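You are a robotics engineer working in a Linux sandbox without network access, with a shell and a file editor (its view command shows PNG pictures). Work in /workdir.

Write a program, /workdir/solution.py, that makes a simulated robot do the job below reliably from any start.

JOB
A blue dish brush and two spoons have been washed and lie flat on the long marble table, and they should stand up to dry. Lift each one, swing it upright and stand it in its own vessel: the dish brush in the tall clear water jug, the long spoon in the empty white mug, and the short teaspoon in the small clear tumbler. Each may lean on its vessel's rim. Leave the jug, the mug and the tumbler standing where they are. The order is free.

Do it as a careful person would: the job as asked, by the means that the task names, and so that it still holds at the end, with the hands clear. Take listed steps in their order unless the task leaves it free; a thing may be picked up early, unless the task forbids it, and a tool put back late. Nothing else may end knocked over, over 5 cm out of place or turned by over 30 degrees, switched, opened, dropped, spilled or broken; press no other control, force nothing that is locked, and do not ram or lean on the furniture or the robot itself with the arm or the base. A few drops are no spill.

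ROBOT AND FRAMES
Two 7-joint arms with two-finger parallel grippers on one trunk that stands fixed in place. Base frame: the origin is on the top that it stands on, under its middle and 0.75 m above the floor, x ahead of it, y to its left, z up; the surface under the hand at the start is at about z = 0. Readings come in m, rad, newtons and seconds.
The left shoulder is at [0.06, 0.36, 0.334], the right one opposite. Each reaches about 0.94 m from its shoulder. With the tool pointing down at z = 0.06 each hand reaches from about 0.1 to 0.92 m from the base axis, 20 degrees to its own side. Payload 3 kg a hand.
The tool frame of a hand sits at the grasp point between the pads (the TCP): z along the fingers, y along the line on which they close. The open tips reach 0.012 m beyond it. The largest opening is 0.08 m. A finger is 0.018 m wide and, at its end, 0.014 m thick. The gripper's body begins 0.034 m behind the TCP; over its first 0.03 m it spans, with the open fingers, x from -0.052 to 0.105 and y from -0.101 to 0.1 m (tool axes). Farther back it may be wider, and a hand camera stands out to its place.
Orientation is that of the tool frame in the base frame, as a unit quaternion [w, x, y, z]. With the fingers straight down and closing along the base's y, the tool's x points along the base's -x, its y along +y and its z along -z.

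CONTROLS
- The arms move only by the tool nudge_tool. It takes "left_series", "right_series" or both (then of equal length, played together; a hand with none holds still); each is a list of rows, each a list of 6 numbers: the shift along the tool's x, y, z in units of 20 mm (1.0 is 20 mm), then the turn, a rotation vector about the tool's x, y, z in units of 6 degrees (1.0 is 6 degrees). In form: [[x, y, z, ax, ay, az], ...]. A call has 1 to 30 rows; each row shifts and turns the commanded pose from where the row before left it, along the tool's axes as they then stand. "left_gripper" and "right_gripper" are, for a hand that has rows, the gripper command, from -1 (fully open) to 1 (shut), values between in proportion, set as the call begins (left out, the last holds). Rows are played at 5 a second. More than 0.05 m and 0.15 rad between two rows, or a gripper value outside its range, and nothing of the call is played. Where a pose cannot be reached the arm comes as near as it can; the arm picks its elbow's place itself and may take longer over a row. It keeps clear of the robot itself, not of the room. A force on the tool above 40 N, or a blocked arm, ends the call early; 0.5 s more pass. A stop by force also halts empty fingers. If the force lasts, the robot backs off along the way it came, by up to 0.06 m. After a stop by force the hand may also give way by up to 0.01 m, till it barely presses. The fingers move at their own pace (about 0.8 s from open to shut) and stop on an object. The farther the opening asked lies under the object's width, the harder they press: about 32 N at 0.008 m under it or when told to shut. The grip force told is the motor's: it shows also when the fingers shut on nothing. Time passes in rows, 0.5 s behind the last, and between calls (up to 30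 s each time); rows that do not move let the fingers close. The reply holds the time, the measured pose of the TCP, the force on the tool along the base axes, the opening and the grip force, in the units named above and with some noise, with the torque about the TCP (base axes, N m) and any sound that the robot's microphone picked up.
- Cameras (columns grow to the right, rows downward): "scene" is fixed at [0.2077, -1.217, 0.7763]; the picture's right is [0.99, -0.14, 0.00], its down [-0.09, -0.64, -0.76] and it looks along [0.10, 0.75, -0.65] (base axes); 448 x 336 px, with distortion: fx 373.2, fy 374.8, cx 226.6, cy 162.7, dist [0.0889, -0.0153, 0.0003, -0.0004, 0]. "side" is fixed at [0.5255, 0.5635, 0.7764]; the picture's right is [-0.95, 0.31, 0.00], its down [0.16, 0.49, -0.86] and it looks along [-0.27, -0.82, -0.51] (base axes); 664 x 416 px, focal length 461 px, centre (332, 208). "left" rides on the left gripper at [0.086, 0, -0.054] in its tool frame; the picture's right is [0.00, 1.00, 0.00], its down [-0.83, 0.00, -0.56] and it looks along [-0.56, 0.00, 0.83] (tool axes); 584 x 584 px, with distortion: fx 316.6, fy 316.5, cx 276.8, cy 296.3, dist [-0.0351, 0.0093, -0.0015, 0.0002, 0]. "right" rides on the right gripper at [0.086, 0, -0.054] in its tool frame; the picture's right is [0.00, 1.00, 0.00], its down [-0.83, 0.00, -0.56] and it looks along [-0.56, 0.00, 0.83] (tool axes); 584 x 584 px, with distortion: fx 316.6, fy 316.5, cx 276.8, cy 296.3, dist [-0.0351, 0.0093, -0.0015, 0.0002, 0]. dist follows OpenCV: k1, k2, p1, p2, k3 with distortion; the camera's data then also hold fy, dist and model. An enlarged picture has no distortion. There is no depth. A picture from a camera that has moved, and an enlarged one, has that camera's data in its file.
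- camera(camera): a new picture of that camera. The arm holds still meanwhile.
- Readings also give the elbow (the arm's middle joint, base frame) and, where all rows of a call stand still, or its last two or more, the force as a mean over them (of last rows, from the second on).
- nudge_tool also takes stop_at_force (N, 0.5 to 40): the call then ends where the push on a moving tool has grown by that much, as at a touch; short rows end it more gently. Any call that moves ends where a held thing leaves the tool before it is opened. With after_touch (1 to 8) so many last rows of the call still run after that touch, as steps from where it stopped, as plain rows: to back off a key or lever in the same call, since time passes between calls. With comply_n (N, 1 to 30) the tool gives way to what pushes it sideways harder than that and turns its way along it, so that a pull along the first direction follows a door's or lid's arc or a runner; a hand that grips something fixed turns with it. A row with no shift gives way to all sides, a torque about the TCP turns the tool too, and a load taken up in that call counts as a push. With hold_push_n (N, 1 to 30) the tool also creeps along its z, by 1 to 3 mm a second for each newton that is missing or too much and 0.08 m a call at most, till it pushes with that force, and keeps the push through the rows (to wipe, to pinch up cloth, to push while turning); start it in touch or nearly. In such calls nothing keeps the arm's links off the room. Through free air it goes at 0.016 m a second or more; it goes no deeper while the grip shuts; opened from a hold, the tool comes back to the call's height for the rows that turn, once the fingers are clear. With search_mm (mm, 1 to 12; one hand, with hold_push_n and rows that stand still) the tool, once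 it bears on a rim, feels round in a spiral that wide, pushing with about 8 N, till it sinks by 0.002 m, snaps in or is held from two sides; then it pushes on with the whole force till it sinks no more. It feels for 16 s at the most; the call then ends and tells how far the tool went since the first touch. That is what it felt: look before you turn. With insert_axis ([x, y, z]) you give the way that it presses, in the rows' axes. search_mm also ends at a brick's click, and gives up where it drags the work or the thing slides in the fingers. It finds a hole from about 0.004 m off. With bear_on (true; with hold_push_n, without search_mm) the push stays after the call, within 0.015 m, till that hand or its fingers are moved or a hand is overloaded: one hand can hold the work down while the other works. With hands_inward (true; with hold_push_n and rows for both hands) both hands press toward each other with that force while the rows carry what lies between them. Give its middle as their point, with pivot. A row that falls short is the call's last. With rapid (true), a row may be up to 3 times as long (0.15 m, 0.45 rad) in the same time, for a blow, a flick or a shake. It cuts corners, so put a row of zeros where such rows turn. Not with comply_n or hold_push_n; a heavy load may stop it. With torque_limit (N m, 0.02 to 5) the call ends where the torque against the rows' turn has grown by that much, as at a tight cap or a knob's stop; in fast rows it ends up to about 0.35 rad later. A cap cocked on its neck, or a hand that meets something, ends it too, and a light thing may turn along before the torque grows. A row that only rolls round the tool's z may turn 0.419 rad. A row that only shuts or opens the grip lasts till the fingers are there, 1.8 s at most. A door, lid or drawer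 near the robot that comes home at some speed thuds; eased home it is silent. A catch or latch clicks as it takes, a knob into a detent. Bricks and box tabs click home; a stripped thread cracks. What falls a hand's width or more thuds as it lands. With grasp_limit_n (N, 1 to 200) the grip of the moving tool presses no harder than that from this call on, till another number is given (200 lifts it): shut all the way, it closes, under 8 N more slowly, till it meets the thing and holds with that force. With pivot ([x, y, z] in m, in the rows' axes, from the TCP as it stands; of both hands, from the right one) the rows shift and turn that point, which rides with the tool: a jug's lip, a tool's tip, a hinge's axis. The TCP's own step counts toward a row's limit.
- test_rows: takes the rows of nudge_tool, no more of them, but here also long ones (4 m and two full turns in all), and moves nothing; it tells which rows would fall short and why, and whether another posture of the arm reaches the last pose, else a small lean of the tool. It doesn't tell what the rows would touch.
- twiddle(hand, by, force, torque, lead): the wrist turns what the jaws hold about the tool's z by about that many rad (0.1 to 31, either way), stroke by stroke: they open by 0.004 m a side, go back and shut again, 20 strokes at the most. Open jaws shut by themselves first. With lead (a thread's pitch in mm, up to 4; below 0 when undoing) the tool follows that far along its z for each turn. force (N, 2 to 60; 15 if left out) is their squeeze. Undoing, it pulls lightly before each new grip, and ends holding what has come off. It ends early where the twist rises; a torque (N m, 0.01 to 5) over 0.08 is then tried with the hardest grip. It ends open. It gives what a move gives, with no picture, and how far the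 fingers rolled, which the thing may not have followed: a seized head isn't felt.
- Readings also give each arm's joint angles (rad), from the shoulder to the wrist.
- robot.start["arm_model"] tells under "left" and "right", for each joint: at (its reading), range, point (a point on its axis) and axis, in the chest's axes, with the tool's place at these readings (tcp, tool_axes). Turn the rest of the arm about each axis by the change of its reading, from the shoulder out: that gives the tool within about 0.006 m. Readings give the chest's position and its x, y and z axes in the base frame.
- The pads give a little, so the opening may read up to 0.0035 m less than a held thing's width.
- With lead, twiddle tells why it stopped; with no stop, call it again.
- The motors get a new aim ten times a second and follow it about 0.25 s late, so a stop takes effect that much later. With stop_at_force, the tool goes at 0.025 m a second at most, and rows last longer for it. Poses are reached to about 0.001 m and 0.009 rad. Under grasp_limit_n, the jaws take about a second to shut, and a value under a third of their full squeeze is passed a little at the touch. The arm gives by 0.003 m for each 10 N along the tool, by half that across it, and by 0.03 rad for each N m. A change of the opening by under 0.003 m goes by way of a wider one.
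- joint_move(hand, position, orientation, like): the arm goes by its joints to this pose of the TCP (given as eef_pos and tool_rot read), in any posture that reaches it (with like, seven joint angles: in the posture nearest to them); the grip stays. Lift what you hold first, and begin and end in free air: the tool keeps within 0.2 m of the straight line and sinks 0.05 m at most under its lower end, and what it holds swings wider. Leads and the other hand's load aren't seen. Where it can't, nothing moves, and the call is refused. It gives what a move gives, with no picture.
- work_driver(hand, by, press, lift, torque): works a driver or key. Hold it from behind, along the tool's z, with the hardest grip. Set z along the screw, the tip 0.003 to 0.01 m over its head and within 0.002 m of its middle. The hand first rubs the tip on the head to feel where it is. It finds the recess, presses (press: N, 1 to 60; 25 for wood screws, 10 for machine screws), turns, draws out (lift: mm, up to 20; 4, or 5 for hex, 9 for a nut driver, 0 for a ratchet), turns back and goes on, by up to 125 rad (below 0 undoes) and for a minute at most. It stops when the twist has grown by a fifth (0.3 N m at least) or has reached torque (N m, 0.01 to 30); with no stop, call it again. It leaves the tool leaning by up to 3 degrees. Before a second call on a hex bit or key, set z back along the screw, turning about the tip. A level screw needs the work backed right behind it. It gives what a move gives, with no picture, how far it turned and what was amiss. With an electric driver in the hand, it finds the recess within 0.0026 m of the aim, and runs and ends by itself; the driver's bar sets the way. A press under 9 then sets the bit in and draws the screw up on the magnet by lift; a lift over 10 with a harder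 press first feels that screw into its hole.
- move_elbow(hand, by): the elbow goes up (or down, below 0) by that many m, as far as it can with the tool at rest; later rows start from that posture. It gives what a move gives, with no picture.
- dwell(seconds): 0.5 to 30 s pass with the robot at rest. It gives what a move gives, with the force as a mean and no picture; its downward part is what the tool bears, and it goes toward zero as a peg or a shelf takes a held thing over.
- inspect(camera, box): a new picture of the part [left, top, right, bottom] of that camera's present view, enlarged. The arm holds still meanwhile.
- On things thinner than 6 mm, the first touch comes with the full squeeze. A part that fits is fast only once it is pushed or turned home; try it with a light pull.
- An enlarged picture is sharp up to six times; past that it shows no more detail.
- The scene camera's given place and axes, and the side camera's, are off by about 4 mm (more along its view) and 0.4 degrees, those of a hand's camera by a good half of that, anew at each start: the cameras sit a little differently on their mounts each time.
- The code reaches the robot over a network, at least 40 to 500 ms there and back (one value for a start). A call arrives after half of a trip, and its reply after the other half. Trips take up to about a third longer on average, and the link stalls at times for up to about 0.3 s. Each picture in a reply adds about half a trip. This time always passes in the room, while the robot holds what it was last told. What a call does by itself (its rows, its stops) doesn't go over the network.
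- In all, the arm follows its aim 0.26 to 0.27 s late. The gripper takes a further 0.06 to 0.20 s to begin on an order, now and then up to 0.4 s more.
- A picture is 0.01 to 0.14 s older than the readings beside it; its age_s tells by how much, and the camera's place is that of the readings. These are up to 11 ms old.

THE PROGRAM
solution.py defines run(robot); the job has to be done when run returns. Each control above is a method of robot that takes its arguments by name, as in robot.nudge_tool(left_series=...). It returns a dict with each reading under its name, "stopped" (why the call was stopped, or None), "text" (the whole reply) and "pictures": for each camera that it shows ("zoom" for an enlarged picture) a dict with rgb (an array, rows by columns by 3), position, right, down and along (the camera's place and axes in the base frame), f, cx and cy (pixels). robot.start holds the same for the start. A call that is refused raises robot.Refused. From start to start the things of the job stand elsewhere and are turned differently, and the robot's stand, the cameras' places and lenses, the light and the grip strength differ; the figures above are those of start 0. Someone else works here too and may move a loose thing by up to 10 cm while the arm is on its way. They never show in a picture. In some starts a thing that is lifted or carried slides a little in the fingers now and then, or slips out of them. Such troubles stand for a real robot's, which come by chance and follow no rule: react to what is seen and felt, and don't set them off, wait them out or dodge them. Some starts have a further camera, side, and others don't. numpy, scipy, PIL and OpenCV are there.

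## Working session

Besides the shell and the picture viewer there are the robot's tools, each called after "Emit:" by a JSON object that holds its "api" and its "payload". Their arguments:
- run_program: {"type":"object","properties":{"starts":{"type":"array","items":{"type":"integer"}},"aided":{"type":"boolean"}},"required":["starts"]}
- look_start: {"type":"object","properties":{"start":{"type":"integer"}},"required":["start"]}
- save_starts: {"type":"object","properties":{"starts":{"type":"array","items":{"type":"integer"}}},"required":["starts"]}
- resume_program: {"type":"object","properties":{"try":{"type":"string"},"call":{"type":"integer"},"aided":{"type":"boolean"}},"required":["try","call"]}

Start 0 reads:
time: 0.0
left_eef_pos: [0.4065, -0.0579, 0.4704]
left_tool_rot: [0.0, 0.0, 1.0, 0.0]
left_force: [-0.9, 1.4, 1.2]
left_ft_torque: [-0.01, 0.01, -0.01]
left_grip_width: 0.0801
left_finger_force: 0.1
left_joint angles: [0.806, -0.061, 0.07, 1.785, 0.003, 1.417, 0.876]
left_elbow: [0.1019, 0.3105, 0.6552]
right_eef_pos: [0.0688, -0.7798, 0.4953]
right_tool_rot: [0.0, 0.0, 1.0, 0.0]
right_force: [-0.2, -0.1, 0.2]
right_ft_torque: [-0.04, 0.0, -0.01]
right_grip_width: 0.0801
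right_finger_force: 0.0
right_joint angles: [-1.307, -0.443, -0.19, 2.096, -0.082, 1.484, -1.473]
right_elbow: [0.0309, -0.3043, 0.6519]
chest position: [0.0, 0.0001, 0.334]
chest axes: [[1.0, 0.0, 0.0], [0.0, 1.0, 0.0], [0.0, 0.0, 1.0]]
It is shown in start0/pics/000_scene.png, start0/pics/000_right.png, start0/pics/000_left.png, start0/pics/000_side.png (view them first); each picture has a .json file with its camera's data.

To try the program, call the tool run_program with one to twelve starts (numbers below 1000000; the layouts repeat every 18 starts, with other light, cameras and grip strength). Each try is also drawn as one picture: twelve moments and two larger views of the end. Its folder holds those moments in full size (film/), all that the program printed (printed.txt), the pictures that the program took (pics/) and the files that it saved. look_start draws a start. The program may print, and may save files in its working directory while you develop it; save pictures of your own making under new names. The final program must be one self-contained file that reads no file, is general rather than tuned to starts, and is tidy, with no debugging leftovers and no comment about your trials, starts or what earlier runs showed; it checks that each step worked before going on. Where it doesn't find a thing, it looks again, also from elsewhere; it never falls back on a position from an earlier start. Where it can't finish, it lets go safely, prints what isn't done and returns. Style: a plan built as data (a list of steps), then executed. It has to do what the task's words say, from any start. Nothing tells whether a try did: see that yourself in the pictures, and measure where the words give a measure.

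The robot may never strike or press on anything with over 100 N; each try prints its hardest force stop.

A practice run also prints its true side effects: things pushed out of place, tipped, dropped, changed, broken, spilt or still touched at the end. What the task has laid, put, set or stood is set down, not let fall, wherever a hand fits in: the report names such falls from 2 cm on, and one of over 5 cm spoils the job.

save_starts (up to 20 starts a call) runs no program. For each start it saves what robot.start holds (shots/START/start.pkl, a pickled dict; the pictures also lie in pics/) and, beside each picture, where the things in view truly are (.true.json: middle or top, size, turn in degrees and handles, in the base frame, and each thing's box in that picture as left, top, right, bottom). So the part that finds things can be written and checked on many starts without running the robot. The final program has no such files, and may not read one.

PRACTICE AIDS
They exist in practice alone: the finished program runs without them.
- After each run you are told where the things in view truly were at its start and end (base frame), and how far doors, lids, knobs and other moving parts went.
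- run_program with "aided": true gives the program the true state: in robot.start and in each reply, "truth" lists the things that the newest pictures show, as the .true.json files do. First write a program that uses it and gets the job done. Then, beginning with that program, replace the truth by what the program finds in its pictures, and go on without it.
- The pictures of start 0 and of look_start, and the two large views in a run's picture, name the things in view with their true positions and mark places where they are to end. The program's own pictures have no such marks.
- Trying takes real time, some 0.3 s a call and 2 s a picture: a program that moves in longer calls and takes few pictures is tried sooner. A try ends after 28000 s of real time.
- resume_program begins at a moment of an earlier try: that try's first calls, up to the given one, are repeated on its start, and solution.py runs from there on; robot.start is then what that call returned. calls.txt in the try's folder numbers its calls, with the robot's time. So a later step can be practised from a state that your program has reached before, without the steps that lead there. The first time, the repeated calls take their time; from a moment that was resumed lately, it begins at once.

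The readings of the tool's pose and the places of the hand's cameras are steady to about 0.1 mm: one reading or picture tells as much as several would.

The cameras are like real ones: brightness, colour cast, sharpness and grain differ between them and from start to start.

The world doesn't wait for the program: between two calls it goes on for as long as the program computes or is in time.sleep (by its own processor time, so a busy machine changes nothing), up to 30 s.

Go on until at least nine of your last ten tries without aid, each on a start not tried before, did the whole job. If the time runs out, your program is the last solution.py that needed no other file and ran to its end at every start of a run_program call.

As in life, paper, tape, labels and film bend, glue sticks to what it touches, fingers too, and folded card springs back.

```bash
cd /workdir; ls -laR . | head -50; cat start0/pics/*.json; nproc; python3 -V; pip list 2>/dev/null
```

```text
.:
total 16
drwxr-xr-x  4 agent agent 4096 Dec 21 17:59 .
drwxr-xr-x 22 root  root  4096 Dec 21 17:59 ..
drwxr-xr-x  2 agent agent 4096 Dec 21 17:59 pics
drwxr-xr-x  3 agent agent 4096 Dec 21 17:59 start0

./pics:
total 8
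drwxr-xr-x 2 agent agent 4096 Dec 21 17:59 .
drwxr-xr-x 4 agent agent 4096 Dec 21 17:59 ..

./start0:
total 12
drwxr-xr-x 3 agent agent 4096 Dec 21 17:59 .
drwxr-xr-x 4 agent agent 4096 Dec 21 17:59 ..
drwxr-xr-x 2 agent agent 4096 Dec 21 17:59 pics

./start0/pics:
total 1372
drwxr-xr-x 2 agent agent   4096 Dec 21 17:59 .
drwxr-xr-x 3 agent agent   4096 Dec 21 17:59 ..
-rw-r--r-- 1 agent agent    275 Jan  1  1970 000_left.json
-rw-r--r-- 1 agent agent 388072 Jan  1  1970 000_left.png
-rw-r--r-- 1 agent agent    275 Jan  1  1970 000_right.json
-rw-r--r-- 1 agent agent 381071 Jan  1  1970 000_right.png
-rw-r--r-- 1 agent agent    277 Jan  1  1970 000_scene.json
-rw-r--r-- 1 agent agent 201103 Jan  1  1970 000_scene.png
-rw-r--r-- 1 agent agent    197 Jan  1  1970 000_side.json
-rw-r--r-- 1 agent agent 397878 Jan  1  1970 000_side.png
{"position": [0.3204, -0.0568, 0.5246], "right": [-0.0008, 1.0, 0.0005], "down": [0.8274, 0.0004, 0.5615], "along": [0.5615, 0.0008, -0.8274], "f": 316.6, "cx": 276.8, "cy": 296.3, "fy": 316.5, "dist": [-0.0351, 0.0093, -0.0015, 0.0002, 0], "model": "radial", "age_s": 0.038}{"position": [-0.017, -0.7805, 0.5502], "right": [-0.0005, 1.0, 0.0007], "down": [0.8277, 0.0001, 0.5611], "along": [0.5611, 0.0008, -0.8277], "f": 316.6, "cx": 276.8, "cy": 296.3, "fy": 316.5, "dist": [-0.0351, 0.0093, -0.0015, 0.0002, 0], "model": "radial", "age_s": 0.047}{"position": [0.2077, -1.217, 0.7763], "right": [0.9905, -0.1375, 0.0], "down": [-0.0891, -0.6417, -0.7618], "along": [0.1047, 0.7545, -0.6478], "f": 373.2, "cx": 226.6, "cy": 162.7, "fy": 374.8, "dist": [0.0889, -0.0153, 0.0003, -0.0004, 0], "model": "radial", "age_s": 0.038}{"position": [0.5255, 0.5635, 0.7764], "right": [-0.9505, 0.3108, 0.0], "down": [0.1593, 0.4872, -0.8586], "along": [-0.2668, -0.8161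, -0.5126], "f": 460.6, "cx": 332.0, "cy": 208.0, "age_s": 0.03}2
Python 3.13.15
```

View /workdir/start0/pics/000_scene.png

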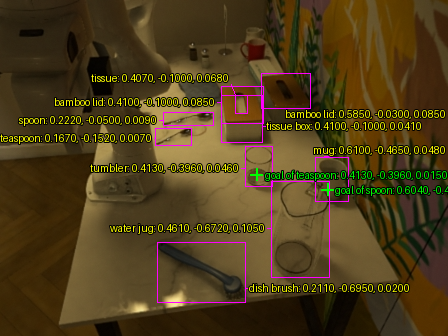

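View /workdir/start0/pics/000_right.png

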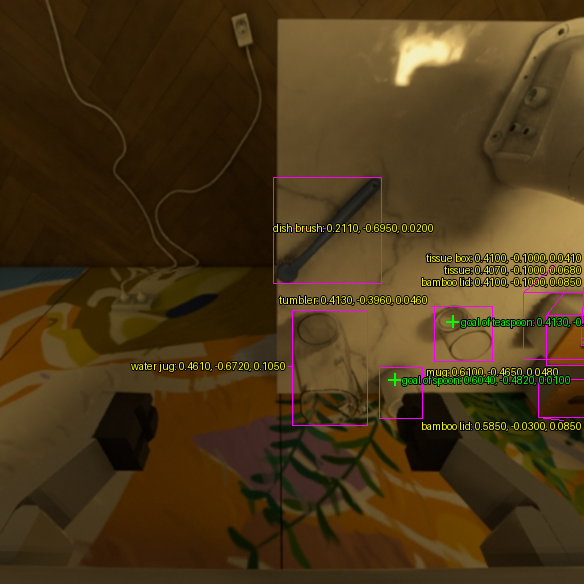

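View /workdir/start0/pics/000_left.png

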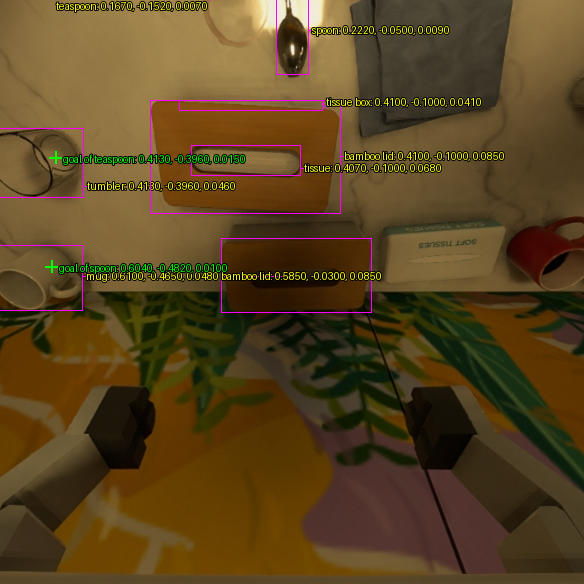

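View /workdir/start0/pics/000_side.png

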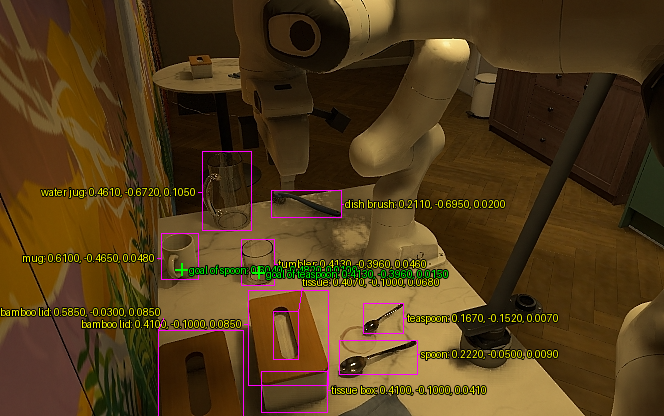

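Emit:
{"api": "save_starts", "payload": {"starts": [0,1,2,3,4,5,6,7,8,9,10,11,12,13,14,15,16,17]}}

```text
shots/0: start.pkl, pics/000_scene.true.json, pics/000_right.true.json, pics/000_left.true.json, pics/000_side.true.json
shots/1: start.pkl, pics/000_scene.true.json, pics/000_right.true.json, pics/000_left.true.json, pics/000_side.true.json
shots/2: start.pkl, pics/000_scene.true.json, pics/000_right.true.json, pics/000_left.true.json, pics/000_side.true.json
shots/3: start.pkl, pics/000_scene.true.json, pics/000_right.true.json, pics/000_left.true.json, pics/000_side.true.json
shots/4: start.pkl, pics/000_scene.true.json, pics/000_right.true.json, pics/000_left.true.json, pics/000_side.true.json
shots/5: start.pkl, pics/000_scene.true.json, pics/000_right.true.json, pics/000_left.true.json, pics/000_side.true.json
shots/6: start.pkl, pics/000_scene.true.json, pics/000_right.true.json, pics/000_left.true.json, pics/000_side.true.json
shots/7: start.pkl, pics/000_scene.true.json, pics/000_right.true.json, pics/000_left.true.json, pics/000_side.true.json
shots/8: start.pkl, pics/000_scene.true.json, pics/000_right.true.json, pics/000_left.true.json, pics/000_side.true.json
shots/9: start.pkl, pics/000_scene.true.json, pics/000_right.true.json, pics/000_left.true.json, pics/000_side.true.json
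shots/10: start.pkl, pics/000_scene.true.json, pics/000_right.true.json, pics/000_left.true.json, pics/000_side.true.json
shots/11: start.pkl, pics/000_scene.true.json, pics/000_right.true.json, pics/000_left.true.json, pics/000_side.true.json
shots/12: start.pkl, pics/000_scene.true.json, pics/000_right.true.json, pics/000_left.true.json, pics/000_side.true.json
shots/13: start.pkl, pics/000_scene.true.json, pics/000_right.true.json, pics/000_left.true.json, pics/000_side.true.json
shots/14: start.pkl, pics/000_scene.true.json, pics/000_right.true.json, pics/000_left.true.json, pics/000_side.true.json
shots/15: start.pkl, pics/000_scene.true.json, pics/000_right.true.json, pics/000_left.true.json, pics/000_side.true.json
shots/16: start.pkl, pics/000_scene.true.json, pics/000_right.true.json, pics/000_left.true.json, pics/000_side.true.json
shots/17: start.pkl, pics/000_scene.true.json, pics/000_right.true.json, pics/000_left.true.json, pics/000_side.true.json
```

```bash
cd /workdir; ls -R shots/0; cat shots/0/pics/000_scene.true.json; echo; python3 -c "
import pickle,numpy as np
s=pickle.load(open('shots/0/start.pkl','rb'))
for k,v in s.items():
    if k=='pictures':
        for c,p in v.items(): print(c,{a:(b if a!='rgb' else b.shape) for a,b in p.items()})
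    else: print(k,v)
"; python3 -c "
import scipy,cv2,PIL,numpy;print(scipy.__version__,cv2.__version__,numpy.__version__)
import importlib
for m in ['torch','sklearn','matplotlib','mujoco','skimage','numba','jax']:
    try: importlib.import_module(m);print(m,'ok')
    except Exception as e: print(m,'no')
"; which gcc g++ cc; free -g
```

```text
shots/0:
pics
start.pkl

shots/0/pics:
000_left.json
000_left.png
000_left.true.json
000_right.json
000_right.png
000_right.true.json
000_scene.json
000_scene.png
000_scene.true.json
000_side.json
000_side.png
000_side.true.json
{"time_s": 0.0, "things": [{"name": "dish brush", "centre": [0.211, -0.695, 0.02], "size": [0.25, 0.05, 0.039], "yaw": -42.0, "tilt": 0, "foot_top_z": [0.0, 0.039], "handles": [[0.162, -0.652, 0.013]], "box": [157, 242, 245, 302]}, {"name": "water jug", "centre": [0.461, -0.672, 0.105], "size": [0.175, 0.119, 0.21], "yaw": 49.0, "tilt": 0, "foot_top_z": [0.0, 0.21], "handles": [[0.514, -0.611, 0.134]], "box": [271, 181, 329, 277]}, {"name": "spoon", "centre": [0.222, -0.05, 0.009], "size": [0.189, 0.039, 0.018], "yaw": 9.0, "tilt": 0, "foot_top_z": [0.0, 0.018], "handles": [[0.196, -0.054, 0.008]], "box": [163, 112, 213, 125]}, {"name": "mug", "centre": [0.61, -0.465, 0.048], "size": [0.116, 0.078, 0.095], "yaw": 72.0, "tilt": 0, "foot_top_z": [0.0, 0.095], "handles": [[0.626, -0.414, 0.056]], "box": [315, 157, 348, 201]}, {"name": "teaspoon", "centre": [0.167, -0.152, 0.007], "size": [0.14, 0.029, 0.014], "yaw": 26.0, "tilt": 0, "foot_top_z": [0.0, 0.014], "handles": [[0.15, -0.161, 0.007]], "box": [155, 128, 191, 145]}, {"name": "tumbler", "centre": [0.413, -0.396, 0.046], "size": [0.08, 0.078, 0.092], "yaw": -134.0, "tilt": 0, "foot_top_z": [0.0, 0.092], "box": [245, 146, 272, 186]}, {"name": "bamboo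 lid", "centre": [0.41, -0.1, 0.085], "size": [0.226, 0.126, 0.013], "yaw": -93.0, "tilt": 0, "foot_top_z": [0.078, 0.091], "box": [221, 86, 263, 123]}, {"name": "tissue", "centre": [0.407, -0.1, 0.068], "corners": [[0.46, -0.009, 0.068], [0.37, -0.005, 0.068], [0.36, -0.191, 0.068], [0.45, -0.195, 0.068]], "top_z": 0.069, "box": [235, 95, 247, 113]}, {"name": "bamboo lid", "centre": [0.585, -0.03, 0.085], "size": [0.226, 0.126, 0.013], "yaw": -88.0, "tilt": 0, "foot_top_z": [0.078, 0.091], "box": [261, 73, 310, 108]}, {"name": "tissue box", "centre": [0.41, -0.1, 0.041], "size": [0.222, 0.123, 0.082], "yaw": -93.0, "tilt": 0, "foot_top_z": [0.0, 0.082], "box": [221, 95, 262, 142]}]}
stopped None
text time: 0.0
left_eef_pos: [0.4065, -0.0579, 0.4704]
left_tool_rot: [0.0, 0.0, 1.0, 0.0]
left_force: [-0.9, 1.4, 1.2]
left_ft_torque: [-0.01, 0.01, -0.01]
left_grip_width: 0.0801
left_finger_force: 0.1
left_joint angles: [0.806, -0.061, 0.07, 1.785, 0.003, 1.417, 0.876]
left_elbow: [0.1019, 0.3105, 0.6552]
right_eef_pos: [0.0688, -0.7798, 0.4953]
right_tool_rot: [0.0, 0.0, 1.0, 0.0]
right_force: [-0.2, -0.1, 0.2]
right_ft_torque: [-0.04, 0.0, -0.01]
right_grip_width: 0.0801
right_finger_force: 0.0
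right_joint angles: [-1.307, -0.443, -0.19, 2.096, -0.082, 1.484, -1.473]
right_elbow: [0.0309, -0.3043, 0.6519]
chest position: [0.0, 0.0001, 0.334]
chest axes: [[1.0, 0.0, 0.0], [0.0, 1.0, 0.0], [0.0, 0.0, 1.0]]
time 0.0
left_eef_pos [0.4065, -0.0579, 0.4704]
left_tool_rot [0.0, 0.0, 1.0, 0.0]
left_force [-0.9, 1.4, 1.2]
left_ft_torque [-0.01, 0.01, -0.01]
left_grip_width 0.0801
left_finger_force 0.1
left_joint angles [0.806, -0.061, 0.07, 1.785, 0.003, 1.417, 0.876]
left_elbow [0.1019, 0.3105, 0.6552]
right_eef_pos [0.0688, -0.7798, 0.4953]
right_tool_rot [0.0, 0.0, 1.0, 0.0]
right_force [-0.2, -0.1, 0.2]
right_ft_torque [-0.04, 0.0, -0.01]
right_grip_width 0.0801
right_finger_force 0.0
right_joint angles [-1.307, -0.443, -0.19, 2.096, -0.082, 1.484, -1.473]
right_elbow [0.0309, -0.3043, 0.6519]
chest position [0.0, 0.0001, 0.334]
chest axes [[1.0, 0.0, 0.0], [0.0, 1.0, 0.0], [0.0, 0.0, 1.0]]
scene {'position': array([ 0.2077, -1.217 ,  0.7763]), 'right': array([ 0.9905, -0.1375,  0.    ]), 'down': array([-0.0891, -0.6417, -0.7618]), 'along': array([ 0.1047,  0.7545, -0.6478]), 'f': 373.2, 'cx': 226.6, 'cy': 162.7, 'fy': 374.8, 'dist': array([ 0.0889, -0.0153,  0.0003, -0.0004,  0.    ]), 'model': 'radial', 'age_s': 0.038, 'rgb': (336, 448, 3)}
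right {'position': array([-0.017 , -0.7805,  0.5502]), 'right': array([-5.e-04,  1.e+00,  7.e-04]), 'down': array([8.277e-01, 1.000e-04, 5.611e-01]), 'along': array([ 5.611e-01,  8.000e-04, -8.277e-01]), 'f': 316.6, 'cx': 276.8, 'cy': 296.3, 'fy': 316.5, 'dist': array([-0.0351,  0.0093, -0.0015,  0.0002,  0.    ]), 'model': 'radial', 'age_s': 0.047, 'rgb': (584, 584, 3)}
left {'position': array([ 0.3204, -0.0568,  0.5246]), 'right': array([-8.e-04,  1.e+00,  5.e-04]), 'down': array([8.274e-01, 4.000e-04, 5.615e-01]), 'along': array([ 5.615e-01,  8.000e-04, -8.274e-01]), 'f': 316.6, 'cx': 276.8, 'cy': 296.3, 'fy': 316.5, 'dist': array([-0.0351,  0.0093, -0.0015,  0.0002,  0.    ]), 'model': 'radial', 'age_s': 0.038, 'rgb': (584, 584, 3)}
side {'position': array([0.5255, 0.5635, 0.7764]), 'right': array([-0.9505,  0.3108,  0.    ]), 'down': array([ 0.1593,  0.4872, -0.8586]), 'along': array([-0.2668, -0.8161, -0.5126]), 'f': 460.6, 'cx': 332.0, 'cy': 208.0, 'age_s': 0.03, 'rgb': (416, 664, 3)}
arm_model {'left': {'at': [0.80599, -0.06196, 0.07034, 1.786, 0.00436, 1.41738, 0.87546], 'range': [[-2.86234, 2.86234], [-1.72788, 1.72788], [-2.86234, 2.86234], [0.10472, 3.03687], [-2.86234, 2.86234], [-0.57596, 3.12414], [-3.64774, 2.07694]], 'point': [[0.06, 0.36, 0.0], [0.06, 0.36, 0.0], [0.0465, 0.3741, 0.3154], [0.0991, 0.3108, 0.3205], [0.3501, 0.0095, 0.3434], [0.3501, 0.0095, 0.3434], [0.4064, -0.058, 0.2364]], 'axis': [[0.0, 0.0, -1.0], [0.7215, 0.6924, 0.0], [0.0429, -0.0447, -0.9981], [0.7683, 0.6401, 0.0044], [-0.6331, 0.7588, 0.1527], [0.7679, 0.6406, 0.0001], [0.0, 0.0, 1.0]], 'slides': [False, False, False, False, False, False, False], 'tcp': [0.4064, -0.058, 0.1364], 'tool_axes': [[-1.0, 0.0, 0.0], [0.0, 1.0, 0.0], [0.0, 0.0, -1.0]]}, 'right': {'at': [-1.3076, -0.44384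, -0.19042, 2.09579, -0.08168, 1.48301, -1.47271], 'range': [[-2.86234, 2.86234], [-1.72788, 1.72788], [-2.86234, 2.86234], [0.10472, 3.03687], [-2.86234, 2.86234], [-0.57596, 3.12414], [-3.64774, 2.07694]], 'point': [[0.06, -0.36, 0.0], [0.06, -0.36, 0.0], [0.0247, -0.229, 0.2854], [0.0287, -0.3037, 0.3202], [0.0601, -0.6922, 0.3684], [0.0601, -0.6922, 0.3684], [0.0687, -0.7798, 0.2614]], 'axis': [[0.0, 0.0, 1.0], [0.9656, 0.2602, 0.0], [-0.1117, 0.4147, 0.9031], [0.9926, 0.0905, 0.0813], [0.0976, -0.9914, -0.0878], [0.9952, 0.0979, 0.0], [0.0, 0.0001, -1.0]], 'slides': [False, False, False, False, False, False, False], 'tcp': [0.0687, -0.7797, 0.1614], 'tool_axes': [[-1.0, 0.0001, 0.0], [0.0001, 1.0, 0.0001], [0.0, 0.0001, -1.0]]}}
1.16.1 4.12.0 2.3.5
torch no
sklearn no
matplotlib no
mujoco ok
skimage no
numba no
jax no
               total        used        free      shared  buff/cache   available
Mem:               3           0           3           0           0           3
Swap:              0           0           0which: no gcc in (/usr/local/sbin:/usr/local/bin:/usr/sbin:/usr/bin:/sbin:/bin)
which: no g++ in (/usr/local/sbin:/usr/local/bin:/usr/sbin:/usr/bin:/sbin:/bin)
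which: no cc in (/usr/local/sbin:/usr/local/bin:/usr/sbin:/usr/bin:/sbin:/bin)
```

```bash
cd /workdir; cat > tl.py <<'E'
import pickle,json,glob,numpy as np
def truth(s):
    T={}
    for f in sorted(glob.glob(f'/workdir/shots/{s}/pics/*.true.json')):
        for t in json.load(open(f))['things']:
            k=t['name']
            if k in T and np.linalg.norm(np.array(T[k]['centre'])-t['centre'])>0.01: k=k+'2'
            T.setdefault(k,t)
    return T
def start(s): return pickle.load(open(f'/workdir/shots/{s}/start.pkl','rb'))
E
python3 -c "
from tl import *
for s in range(18):
    T=truth(s);S=start(s)
    print('---',s,S['left_eef_pos'],S['right_eef_pos'],S['left_tool_rot'],S['right_tool_rot'],S['pictures']['scene']['position'],[ (c,p['rgb'].shape,p['f']) for c,p in S['pictures'].items()])
    for k,t in T.items():
        if k.startswith('tissue') and k!='tissue box' : continue
        print('   ',k,t['centre'],t.get('size'),t.get('yaw'),t.get('handles'))
"
python3 -c "
from tl import *
import cv2
for g in range(2):
  ims=[]
  for s in range(9*g,9*g+9):
    im=cv2.resize(start(s)['pictures']['scene']['rgb'][...,::-1],(640,480),interpolation=cv2.INTER_CUBIC); cv2.putText(im,str(s),(5,25),0,0.8,(0,255,0),2); ims.append(im)
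  cv2.imwrite(f'/tmp/m{g}.png',np.vstack([np.hstack(ims[i*3:i*3+3]) for i in range(3)]))
"
```

```text
--- 0 [0.4065, -0.0579, 0.4704] [0.0688, -0.7798, 0.4953] [0.0, 0.0, 1.0, 0.0] [0.0, 0.0, 1.0, 0.0] [ 0.2077 -1.217   0.7763] [('scene', (336, 448, 3), 373.2), ('right', (584, 584, 3), 316.6), ('left', (584, 584, 3), 316.6), ('side', (416, 664, 3), 460.6)]
    dish brush [0.211, -0.695, 0.02] [0.25, 0.05, 0.039] -42.0 [[0.162, -0.652, 0.013]]
    water jug [0.461, -0.672, 0.105] [0.175, 0.119, 0.21] 49.0 [[0.514, -0.611, 0.134]]
    spoon [0.222, -0.05, 0.009] [0.189, 0.039, 0.018] 9.0 [[0.196, -0.054, 0.008]]
    mug [0.61, -0.465, 0.048] [0.116, 0.078, 0.095] 72.0 [[0.626, -0.414, 0.056]]
    teaspoon [0.167, -0.152, 0.007] [0.14, 0.029, 0.014] 26.0 [[0.15, -0.161, 0.007]]
    tumbler [0.413, -0.396, 0.046] [0.08, 0.078, 0.092] -134.0 None
    bamboo lid [0.41, -0.1, 0.085] [0.226, 0.126, 0.013] -93.0 None
    bamboo lid2 [0.585, -0.03, 0.085] [0.226, 0.126, 0.013] -88.0 None
    tissue box [0.41, -0.1, 0.041] [0.222, 0.123, 0.082] -93.0 None
--- 1 [0.4777, -0.0847, 0.47] [0.0687, -0.7797, 0.4562] [0.0, 0.0, 1.0, 0.0] [0.0, 0.0, 1.0, 0.0] [ 0.4151 -1.0642  1.0655] [('scene', (336, 448, 3), 354.3), ('right', (584, 584, 3), 316.6), ('left', (584, 584, 3), 316.6), ('side', (416, 664, 3), 483.0)]
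    dish brush [0.141, -0.559, 0.02] [0.25, 0.05, 0.039] -116.0 [[0.169, -0.501, 0.013]]
    water jug [0.588, -0.756, 0.105] [0.175, 0.119, 0.21] -164.0 [[0.51, -0.777, 0.134]]
    spoon [0.085, -0.131, 0.009] [0.189, 0.039, 0.018] 163.0 [[0.11, -0.139, 0.008]]
    mug [0.611, -0.503, 0.048] [0.116, 0.078, 0.095] -41.0 [[0.651, -0.537, 0.056]]
    teaspoon [0.054, -0.277, 0.007] [0.14, 0.029, 0.014] -176.0 [[0.073, -0.276, 0.007]]
    tumbler [0.431, -0.384, 0.046] [0.08, 0.078, 0.092] 12.0 None
    bamboo lid [0.585, -0.13, 0.085] [0.226, 0.126, 0.013] -88.0 None
    bamboo lid2 [0.41, -0.2, 0.085] [0.226, 0.126, 0.013] -93.0 None
--- 2 [0.3759, 0.4688, 0.5095] [0.5346, 0.0147, 0.5082] [0.0, 0.0, 1.0, 0.0] [0.0, 0.0, 1.0, 0.0] [-0.2169  0.9273  1.1205] [('scene', (336, 448, 3), 346.8), ('right', (584, 584, 3), 316.6), ('left', (584, 584, 3), 316.6), ('side', (416, 664, 3), 502.3)]
    dish brush [-0.19, 0.306, 0.02] [0.25, 0.05, 0.039] 94.0 [[-0.184, 0.241, 0.013]]
    water jug [-0.296, 0.542, 0.105] [0.175, 0.119, 0.21] 179.0 [[-0.377, 0.543, 0.134]]
    spoon [-0.021, 0.158, 0.009] [0.189, 0.039, 0.018] 48.0 [[-0.039, 0.138, 0.008]]
    mug [-0.342, 0.391, 0.048] [0.116, 0.078, 0.095] 8.0 [[-0.289, 0.399, 0.056]]
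    teaspoon [-0.066, 0.366, 0.007] [0.14, 0.029, 0.014] 129.0 [[-0.054, 0.351, 0.007]]
    tumbler [-0.467, 0.185, 0.046] [0.08, 0.078, 0.092] -173.0 None
--- 3 [0.484, 0.0339, 0.4765] [0.4013, -0.3854, 0.4387] [0.0, 0.0, 1.0, 0.0] [0.0, 0.0, 1.0, 0.0] [0.5473 0.6867 0.8508] [('scene', (336, 448, 3), 405.6), ('right', (584, 584, 3), 316.6), ('left', (584, 584, 3), 316.6), ('side', (416, 664, 3), 571.5)]
    dish brush [0.243, -0.19, 0.02] [0.25, 0.05, 0.039] 19.0 [[0.182, -0.212, 0.013]]
    water jug [0.383, -0.389, 0.105] [0.175, 0.119, 0.21] 1.0 [[0.463, -0.388, 0.134]]
    spoon [0.148, 0.179, 0.009] [0.189, 0.039, 0.018] 113.0 [[0.159, 0.155, 0.008]]
    mug [0.598, -0.259, 0.048] [0.116, 0.078, 0.095] 163.0 [[0.547, -0.243, 0.056]]
    teaspoon [0.05, -0.136, 0.007] [0.14, 0.029, 0.014] 90.0 [[0.05, -0.155, 0.007]]
    tumbler [0.268, -0.014, 0.046] [0.08, 0.078, 0.092] -67.0 None
    bamboo lid [0.41, 0.2, 0.085] [0.226, 0.126, 0.013] -93.0 None
--- 4 [0.4641, 0.1416, 0.489] [0.5431, -0.4093, 0.4994] [0.0, 0.0, 1.0, 0.0] [0.0, 0.0, 1.0, 0.0] [ 0.32   -1.2724  0.9204] [('scene', (336, 448, 3), 453.6), ('right', (584, 584, 3), 316.6), ('left', (584, 584, 3), 316.6), ('side', (416, 664, 3), 505.8)]
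    dish brush [0.287, -0.19, 0.02] [0.25, 0.05, 0.039] 81.0 [[0.278, -0.254, 0.013]]
    water jug [0.592, -0.351, 0.105] [0.175, 0.119, 0.21] 174.0 [[0.512, -0.343, 0.134]]
    spoon [0.042, 0.146, 0.009] [0.189, 0.039, 0.018] -33.0 [[0.02, 0.16, 0.008]]
    mug [0.59, -0.071, 0.048] [0.116, 0.078, 0.095] -101.0 [[0.58, -0.123, 0.056]]
    teaspoon [0.162, -0.035, 0.007] [0.14, 0.029, 0.014] 106.0 [[0.167, -0.054, 0.007]]
    tumbler [0.351, 0.031, 0.046] [0.08, 0.078, 0.092] -54.0 None
    bamboo lid [0.41, 0.25, 0.085] [0.226, 0.126, 0.013] -93.0 None
--- 5 [0.4807, -0.0663, 0.4409] [0.4212, -0.477, 0.5102] [0.0, 0.0, 1.0, 0.0] [0.0, 0.0, 1.0, 0.0] [0.3147 0.6761 0.8713] [('scene', (336, 448, 3), 438.2), ('right', (584, 584, 3), 316.6), ('left', (584, 584, 3), 316.6), ('side', (416, 664, 3), 526.6)]
    dish brush [0.247, -0.348, 0.02] [0.25, 0.05, 0.039] -116.0 [[0.275, -0.289, 0.013]]
    water jug [0.537, -0.422, 0.105] [0.175, 0.119, 0.21] -44.0 [[0.595, -0.477, 0.134]]
    spoon [0.109, 0.131, 0.009] [0.189, 0.039, 0.018] 74.0 [[0.102, 0.106, 0.008]]
    mug [0.426, -0.222, 0.048] [0.116, 0.078, 0.095] 174.0 [[0.373, -0.217, 0.056]]
    teaspoon [0.242, -0.133, 0.007] [0.14, 0.029, 0.014] 113.0 [[0.25, -0.151, 0.007]]
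    tumbler [0.47, -0.083, 0.046] [0.08, 0.078, 0.092] -79.0 None
    bamboo lid [0.41, 0.1, 0.085] [0.226, 0.126, 0.013] -93.0 None
    bamboo lid2 [0.585, 0.17, 0.085] [0.226, 0.126, 0.013] -88.0 None
--- 6 [0.4086, -0.0369, 0.4586] [0.0686, -0.7799, 0.505] [0.0, 0.0, 1.0, 0.0] [0.0, 0.0, 1.0, 0.0] [ 0.409  -1.2962  0.8117] [('scene', (336, 448, 3), 407.7), ('right', (584, 584, 3), 316.6), ('left', (584, 584, 3), 316.6), ('side', (416, 664, 3), 475.2)]
    dish brush [0.227, -0.58, 0.02] [0.25, 0.05, 0.039] -11.0 [[0.163, -0.568, 0.013]]
    water jug [0.55, -0.779, 0.105] [0.175, 0.119, 0.21] -155.0 [[0.477, -0.813, 0.134]]
    spoon [0.231, -0.183, 0.009] [0.189, 0.039, 0.018] 142.0 [[0.252, -0.199, 0.008]]
    mug [0.603, -0.595, 0.048] [0.116, 0.078, 0.095] 48.0 [[0.638, -0.554, 0.056]]
    teaspoon [-0.065, -0.462, 0.007] [0.14, 0.029, 0.014] 81.0 [[-0.068, -0.481, 0.007]]
    tumbler [0.413, -0.441, 0.046] [0.08, 0.078, 0.092] -122.0 None
    bamboo lid [0.41, -0.2, 0.085] [0.226, 0.126, 0.013] -93.0 None
    bamboo lid2 [0.585, -0.13, 0.085] [0.226, 0.126, 0.013] -88.0 None
--- 7 [0.4852, -0.0069, 0.5236] [0.3603, -0.422, 0.5075] [0.0, 0.0, 1.0, 0.0] [0.0, 0.0, 1.0, 0.0] [-0.6033 -1.013   0.989 ] [('scene', (336, 448, 3), 453.6), ('right', (584, 584, 3), 316.6), ('left', (584, 584, 3), 316.6), ('side', (416, 664, 3), 493.7)]
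    dish brush [0.254, -0.601, 0.02] [0.25, 0.05, 0.039] 39.0 [[0.204, -0.643, 0.013]]
    water jug [0.606, -0.579, 0.105] [0.175, 0.119, 0.21] 180.0 [[0.525, -0.579, 0.134]]
    spoon [0.073, -0.224, 0.009] [0.189, 0.039, 0.018] 144.0 [[0.094, -0.239, 0.008]]
    mug [0.505, -0.31, 0.048] [0.116, 0.078, 0.095] -51.0 [[0.539, -0.352, 0.056]]
    teaspoon [0.164, -0.022, 0.007] [0.14, 0.029, 0.014] -89.0 [[0.164, -0.003, 0.007]]
    tumbler [0.594, -0.144, 0.046] [0.08, 0.078, 0.092] 27.0 None
    bamboo lid [0.41, 0.0, 0.085] [0.226, 0.126, 0.013] -93.0 None
--- 8 [0.5409, -0.0349, 0.4235] [0.3562, -0.3786, 0.4548] [0.0, 0.0, 1.0, 0.0] [0.0, 0.0, 1.0, 0.0] [ 0.576  -0.8695  0.9258] [('scene', (336, 448, 3), 353.8), ('right', (584, 584, 3), 316.6), ('left', (584, 584, 3), 316.6), ('side', (416, 664, 3), 542.6)]
    dish brush [0.268, -0.431, 0.02] [0.25, 0.05, 0.039] -127.0 [[0.307, -0.379, 0.013]]
    water jug [0.596, -0.489, 0.105] [0.175, 0.119, 0.21] -163.0 [[0.519, -0.512, 0.134]]
    spoon [0.223, 0.139, 0.009] [0.189, 0.039, 0.018] 38.0 [[0.202, 0.123, 0.008]]
    mug [0.623, -0.108, 0.048] [0.116, 0.078, 0.095] -178.0 [[0.57, -0.109, 0.056]]
    teaspoon [0.083, -0.155, 0.007] [0.14, 0.029, 0.014] 178.0 [[0.102, -0.156, 0.007]]
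    tumbler [0.278, -0.196, 0.046] [0.08, 0.078, 0.092] -80.0 None
    bamboo lid [0.41, 0.1, 0.085] [0.226, 0.126, 0.013] -93.0 None
    bamboo lid2 [0.585, 0.17, 0.085] [0.226, 0.126, 0.013] -88.0 None
    tissue box [0.41, 0.1, 0.041] [0.222, 0.123, 0.082] -93.0 None
--- 9 [0.1923, 0.7584, 0.4992] [0.407, 0.0545, 0.4593] [0.0, 0.0, 1.0, 0.0] [0.0, 0.0, 1.0, 0.0] [-0.4931  1.1155  1.014 ] [('scene', (336, 448, 3), 260.2), ('right', (584, 584, 3), 316.6), ('left', (584, 584, 3), 316.6), ('side', (416, 664, 3), 444.9)]
    dish brush [-0.132, 0.705, 0.02] [0.25, 0.05, 0.039] 21.0 [[-0.192, 0.681, 0.013]]
    water jug [-0.535, 0.703, 0.105] [0.175, 0.119, 0.21] -15.0 [[-0.457, 0.683, 0.134]]
    spoon [-0.005, 0.185, 0.009] [0.189, 0.039, 0.018] 33.0 [[-0.027, 0.17, 0.008]]
    mug [-0.586, 0.548, 0.048] [0.116, 0.078, 0.095] 94.0 [[-0.59, 0.601, 0.056]]
    teaspoon [-0.044, 0.425, 0.007] [0.14, 0.029, 0.014] 77.0 [[-0.048, 0.406, 0.007]]
    tumbler [-0.28, 0.503, 0.046] [0.08, 0.078, 0.092] 178.0 None
--- 10 [0.483, -0.047, 0.4315] [0.3927, -0.3954, 0.4815] [0.0, 0.0, 1.0, 0.0] [0.0, 0.0, 1.0, 0.0] [-0.5105 -1.0485  1.498 ] [('scene', (336, 448, 3), 453.6), ('right', (584, 584, 3), 316.6), ('left', (584, 584, 3), 316.6), ('side', (416, 664, 3), 571.5)]
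    dish brush [-0.019, -0.167, 0.02] [0.25, 0.05, 0.039] -4.0 [[-0.084, -0.163, 0.013]]
    water jug [0.325, -0.279, 0.105] [0.175, 0.119, 0.21] 178.0 [[0.245, -0.276, 0.134]]
    spoon [0.009, 0.201, 0.009] [0.189, 0.039, 0.018] 76.0 [[0.003, 0.175, 0.008]]
    mug [0.523, -0.223, 0.048] [0.116, 0.078, 0.095] 12.0 [[0.575, -0.212, 0.056]]
    teaspoon [-0.112, 0.09, 0.007] [0.14, 0.029, 0.014] 136.0 [[-0.098, 0.077, 0.007]]
    tumbler [0.289, -0.103, 0.046] [0.08, 0.078, 0.092] -105.0 None
--- 11 [0.0687, 0.7798, 0.4867] [0.4843, 0.0262, 0.4637] [0.0, 0.0, 1.0, 0.0] [0.0, 0.0, 1.0, 0.0] [-0.4169  1.3616  0.9125] [('scene', (336, 448, 3), 453.6), ('right', (584, 584, 3), 316.6), ('left', (584, 584, 3), 316.6), ('side', (416, 664, 3), 571.5)]
    dish brush [-0.011, 0.722, 0.02] [0.25, 0.05, 0.039] 19.0 [[-0.072, 0.701, 0.013]]
    water jug [-0.341, 0.799, 0.105] [0.175, 0.119, 0.21] -81.0 [[-0.329, 0.72, 0.134]]
    spoon [-0.158, 0.26, 0.009] [0.189, 0.039, 0.018] -163.0 [[-0.133, 0.268, 0.008]]
    mug [-0.534, 0.381, 0.048] [0.116, 0.078, 0.095] -71.0 [[-0.517, 0.33, 0.056]]
    teaspoon [-0.053, 0.499, 0.007] [0.14, 0.029, 0.014] -132.0 [[-0.04, 0.513, 0.007]]
    tumbler [-0.314, 0.519, 0.046] [0.08, 0.078, 0.092] -6.0 None
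--- 12 [0.4069, -0.0544, 0.4875] [0.0687, -0.7796, 0.4844] [0.0, 0.0, 1.0, 0.0] [0.0, 0.0, 1.0, 0.0] [-0.3574 -0.7356  0.9306] [('scene', (336, 448, 3), 418.9), ('right', (584, 584, 3), 316.6), ('left', (584, 584, 3), 316.6), ('side', (416, 664, 3), 571.5)]
    dish brush [0.215, -0.64, 0.02] [0.25, 0.05, 0.039] -62.0 [[0.184, -0.583, 0.013]]
    water jug [0.467, -0.603, 0.105] [0.175, 0.119, 0.21] 69.0 [[0.496, -0.528, 0.134]]
    spoon [0.147, 0.0, 0.009] [0.189, 0.039, 0.018] -77.0 [[0.141, 0.026, 0.008]]
    mug [0.58, -0.242, 0.048] [0.116, 0.078, 0.095] -176.0 [[0.527, -0.246, 0.056]]
    teaspoon [-0.036, -0.236, 0.007] [0.14, 0.029, 0.014] 165.0 [[-0.017, -0.241, 0.007]]
    tumbler [0.384, -0.369, 0.046] [0.08, 0.078, 0.092] -54.0 None
    bamboo lid [0.41, -0.1, 0.085] [0.226, 0.126, 0.013] -93.0 None
    bamboo lid2 [0.585, -0.03, 0.085] [0.226, 0.126, 0.013] -88.0 None
--- 13 [0.4849, -0.017, 0.5133] [0.0687, -0.7796, 0.4558] [0.0, 0.0, 1.0, 0.0] [0.0, 0.0, 1.0, 0.0] [ 0.4961 -1.0697  0.9267] [('scene', (336, 448, 3), 408.8), ('right', (584, 584, 3), 316.6), ('left', (584, 584, 3), 316.6), ('side', (416, 664, 3), 571.5)]
    dish brush [0.163, -0.588, 0.02] [0.25, 0.05, 0.039] 56.0 [[0.128, -0.642, 0.013]]
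    water jug [0.404, -0.509, 0.105] [0.175, 0.119, 0.21] -134.0 [[0.348, -0.567, 0.134]]
    spoon [0.109, -0.198, 0.009] [0.189, 0.039, 0.018] 82.0 [[0.105, -0.224, 0.008]]
    mug [0.547, -0.203, 0.048] [0.116, 0.078, 0.095] 92.0 [[0.545, -0.15, 0.056]]
    teaspoon [-0.014, -0.106, 0.007] [0.14, 0.029, 0.014] 21.0 [[-0.032, -0.113, 0.007]]
    tumbler [0.387, -0.314, 0.046] [0.08, 0.078, 0.092] 105.0 None
    bamboo lid [0.41, 0.0, 0.085] [0.226, 0.126, 0.013] -93.0 None
    bamboo lid2 [0.585, 0.07, 0.085] [0.226, 0.126, 0.013] -88.0 None
--- 14 [0.4783, -0.0813, 0.4581] [0.3258, -0.5065, 0.4616] [0.0, 0.0, 1.0, 0.0] [0.0, 0.0, 1.0, 0.0] [0.3511 0.8775 0.9567] [('scene', (336, 448, 3), 453.6), ('right', (584, 584, 3), 316.6), ('left', (584, 584, 3), 316.6), ('side', (416, 664, 3), 517.6)]
    dish brush [0.33, -0.377, 0.02] [0.25, 0.05, 0.039] 68.0 [[0.307, -0.438, 0.013]]
    water jug [0.563, -0.44, 0.105] [0.175, 0.119, 0.21] -140.0 [[0.501, -0.492, 0.134]]
    spoon [0.108, -0.139, 0.009] [0.189, 0.039, 0.018] -11.0 [[0.082, -0.134, 0.008]]
    mug [0.573, -0.225, 0.048] [0.116, 0.078, 0.095] 136.0 [[0.535, -0.188, 0.056]]
    teaspoon [0.14, 0.058, 0.007] [0.14, 0.029, 0.014] -26.0 [[0.123, 0.067, 0.007]]
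    tumbler [0.365, -0.181, 0.046] [0.08, 0.078, 0.092] -52.0 None
    bamboo lid [0.41, 0.1, 0.085] [0.226, 0.126, 0.013] -93.0 None
--- 15 [0.4782, -0.0828, 0.4371] [0.0685, -0.7797, 0.4749] [0.0, 0.0, 1.0, 0.0] [0.0, 0.0, 1.0, 0.0] [ 0.4261 -1.4453  1.0411] [('scene', (336, 448, 3), 453.6), ('right', (584, 584, 3), 316.6), ('left', (584, 584, 3), 316.6), ('side', (416, 664, 3), 571.5)]
    dish brush [0.06, -0.546, 0.02] [0.25, 0.05, 0.039] -157.0 [[0.12, -0.52, 0.013]]
    water jug [0.495, -0.691, 0.105] [0.175, 0.119, 0.21] 19.0 [[0.57, -0.665, 0.134]]
    spoon [0.245, -0.29, 0.009] [0.189, 0.039, 0.018] 159.0 [[0.27, -0.299, 0.008]]
    mug [0.567, -0.447, 0.048] [0.116, 0.078, 0.095] -20.0 [[0.617, -0.465, 0.056]]
    teaspoon [0.079, -0.161, 0.007] [0.14, 0.029, 0.014] -34.0 [[0.063, -0.15, 0.007]]
    tumbler [0.315, -0.439, 0.046] [0.08, 0.078, 0.092] -50.0 None
    bamboo lid [0.41, -0.1, 0.085] [0.226, 0.126, 0.013] -93.0 None
    bamboo lid2 [0.585, -0.03, 0.085] [0.226, 0.126, 0.013] -88.0 None
    tissue box [0.41, -0.1, 0.041] [0.222, 0.123, 0.082] -93.0 None
--- 16 [0.4837, -0.0361, 0.4228] [0.0689, -0.7799, 0.4931] [0.0, 0.0, 1.0, 0.0] [0.0, 0.0, 1.0, 0.0] [ 0.5257 -1.0946  1.0142] [('scene', (336, 448, 3), 370.2), ('right', (584, 584, 3), 316.6), ('left', (584, 584, 3), 316.6), ('side', (416, 664, 3), 571.5)]
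    dish brush [0.144, -0.763, 0.02] [0.25, 0.05, 0.039] -82.0 [[0.134, -0.699, 0.013]]
    water jug [0.369, -0.808, 0.105] [0.175, 0.119, 0.21] -168.0 [[0.291, -0.824, 0.134]]
    spoon [0.079, -0.18, 0.009] [0.189, 0.039, 0.018] 178.0 [[0.105, -0.181, 0.008]]
    mug [0.559, -0.716, 0.048] [0.116, 0.078, 0.095] -126.0 [[0.528, -0.76, 0.056]]
    teaspoon [0.208, -0.373, 0.007] [0.14, 0.029, 0.014] 143.0 [[0.224, -0.385, 0.007]]
    tumbler [0.301, -0.557, 0.046] [0.08, 0.078, 0.092] -145.0 None
    bamboo lid [0.585, -0.13, 0.085] [0.226, 0.126, 0.013] -88.0 None
    bamboo lid2 [0.41, -0.2, 0.085] [0.226, 0.126, 0.013] -93.0 None
    tissue box [0.585, -0.13, 0.041] [0.222, 0.123, 0.082] -88.0 None
--- 17 [0.485, -0.0165, 0.4484] [0.0685, -0.7798, 0.5074] [0.0, 0.0, 1.0, 0.0] [0.0, 0.0, 1.0, 0.0] [-0.4447 -0.5209  0.9374] [('scene', (336, 448, 3), 301.0), ('right', (584, 584, 3), 316.6), ('left', (584, 584, 3), 316.6), ('side', (416, 664, 3), 351.2)]
    dish brush [0.167, -0.639, 0.02] [0.25, 0.05, 0.039] -114.0 [[0.193, -0.579, 0.013]]
    water jug [0.543, -0.706, 0.105] [0.175, 0.119, 0.21] 68.0 [[0.573, -0.631, 0.134]]
    spoon [0.203, -0.048, 0.009] [0.189, 0.039, 0.018] 13.0 [[0.177, -0.054, 0.008]]
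    mug [0.578, -0.406, 0.048] [0.116, 0.078, 0.095] -102.0 [[0.567, -0.458, 0.056]]
    teaspoon [0.109, -0.202, 0.007] [0.14, 0.029, 0.014] -104.0 [[0.114, -0.183, 0.007]]
    tumbler [0.325, -0.498, 0.046] [0.08, 0.078, 0.092] -106.0 None
    bamboo lid [0.585, -0.03, 0.085] [0.226, 0.126, 0.013] -88.0 None
    bamboo lid2 [0.41, -0.1, 0.085] [0.226, 0.126, 0.013] -93.0 None
    tissue box [0.585, -0.03, 0.041] [0.222, 0.123, 0.082] -88.0 None
```

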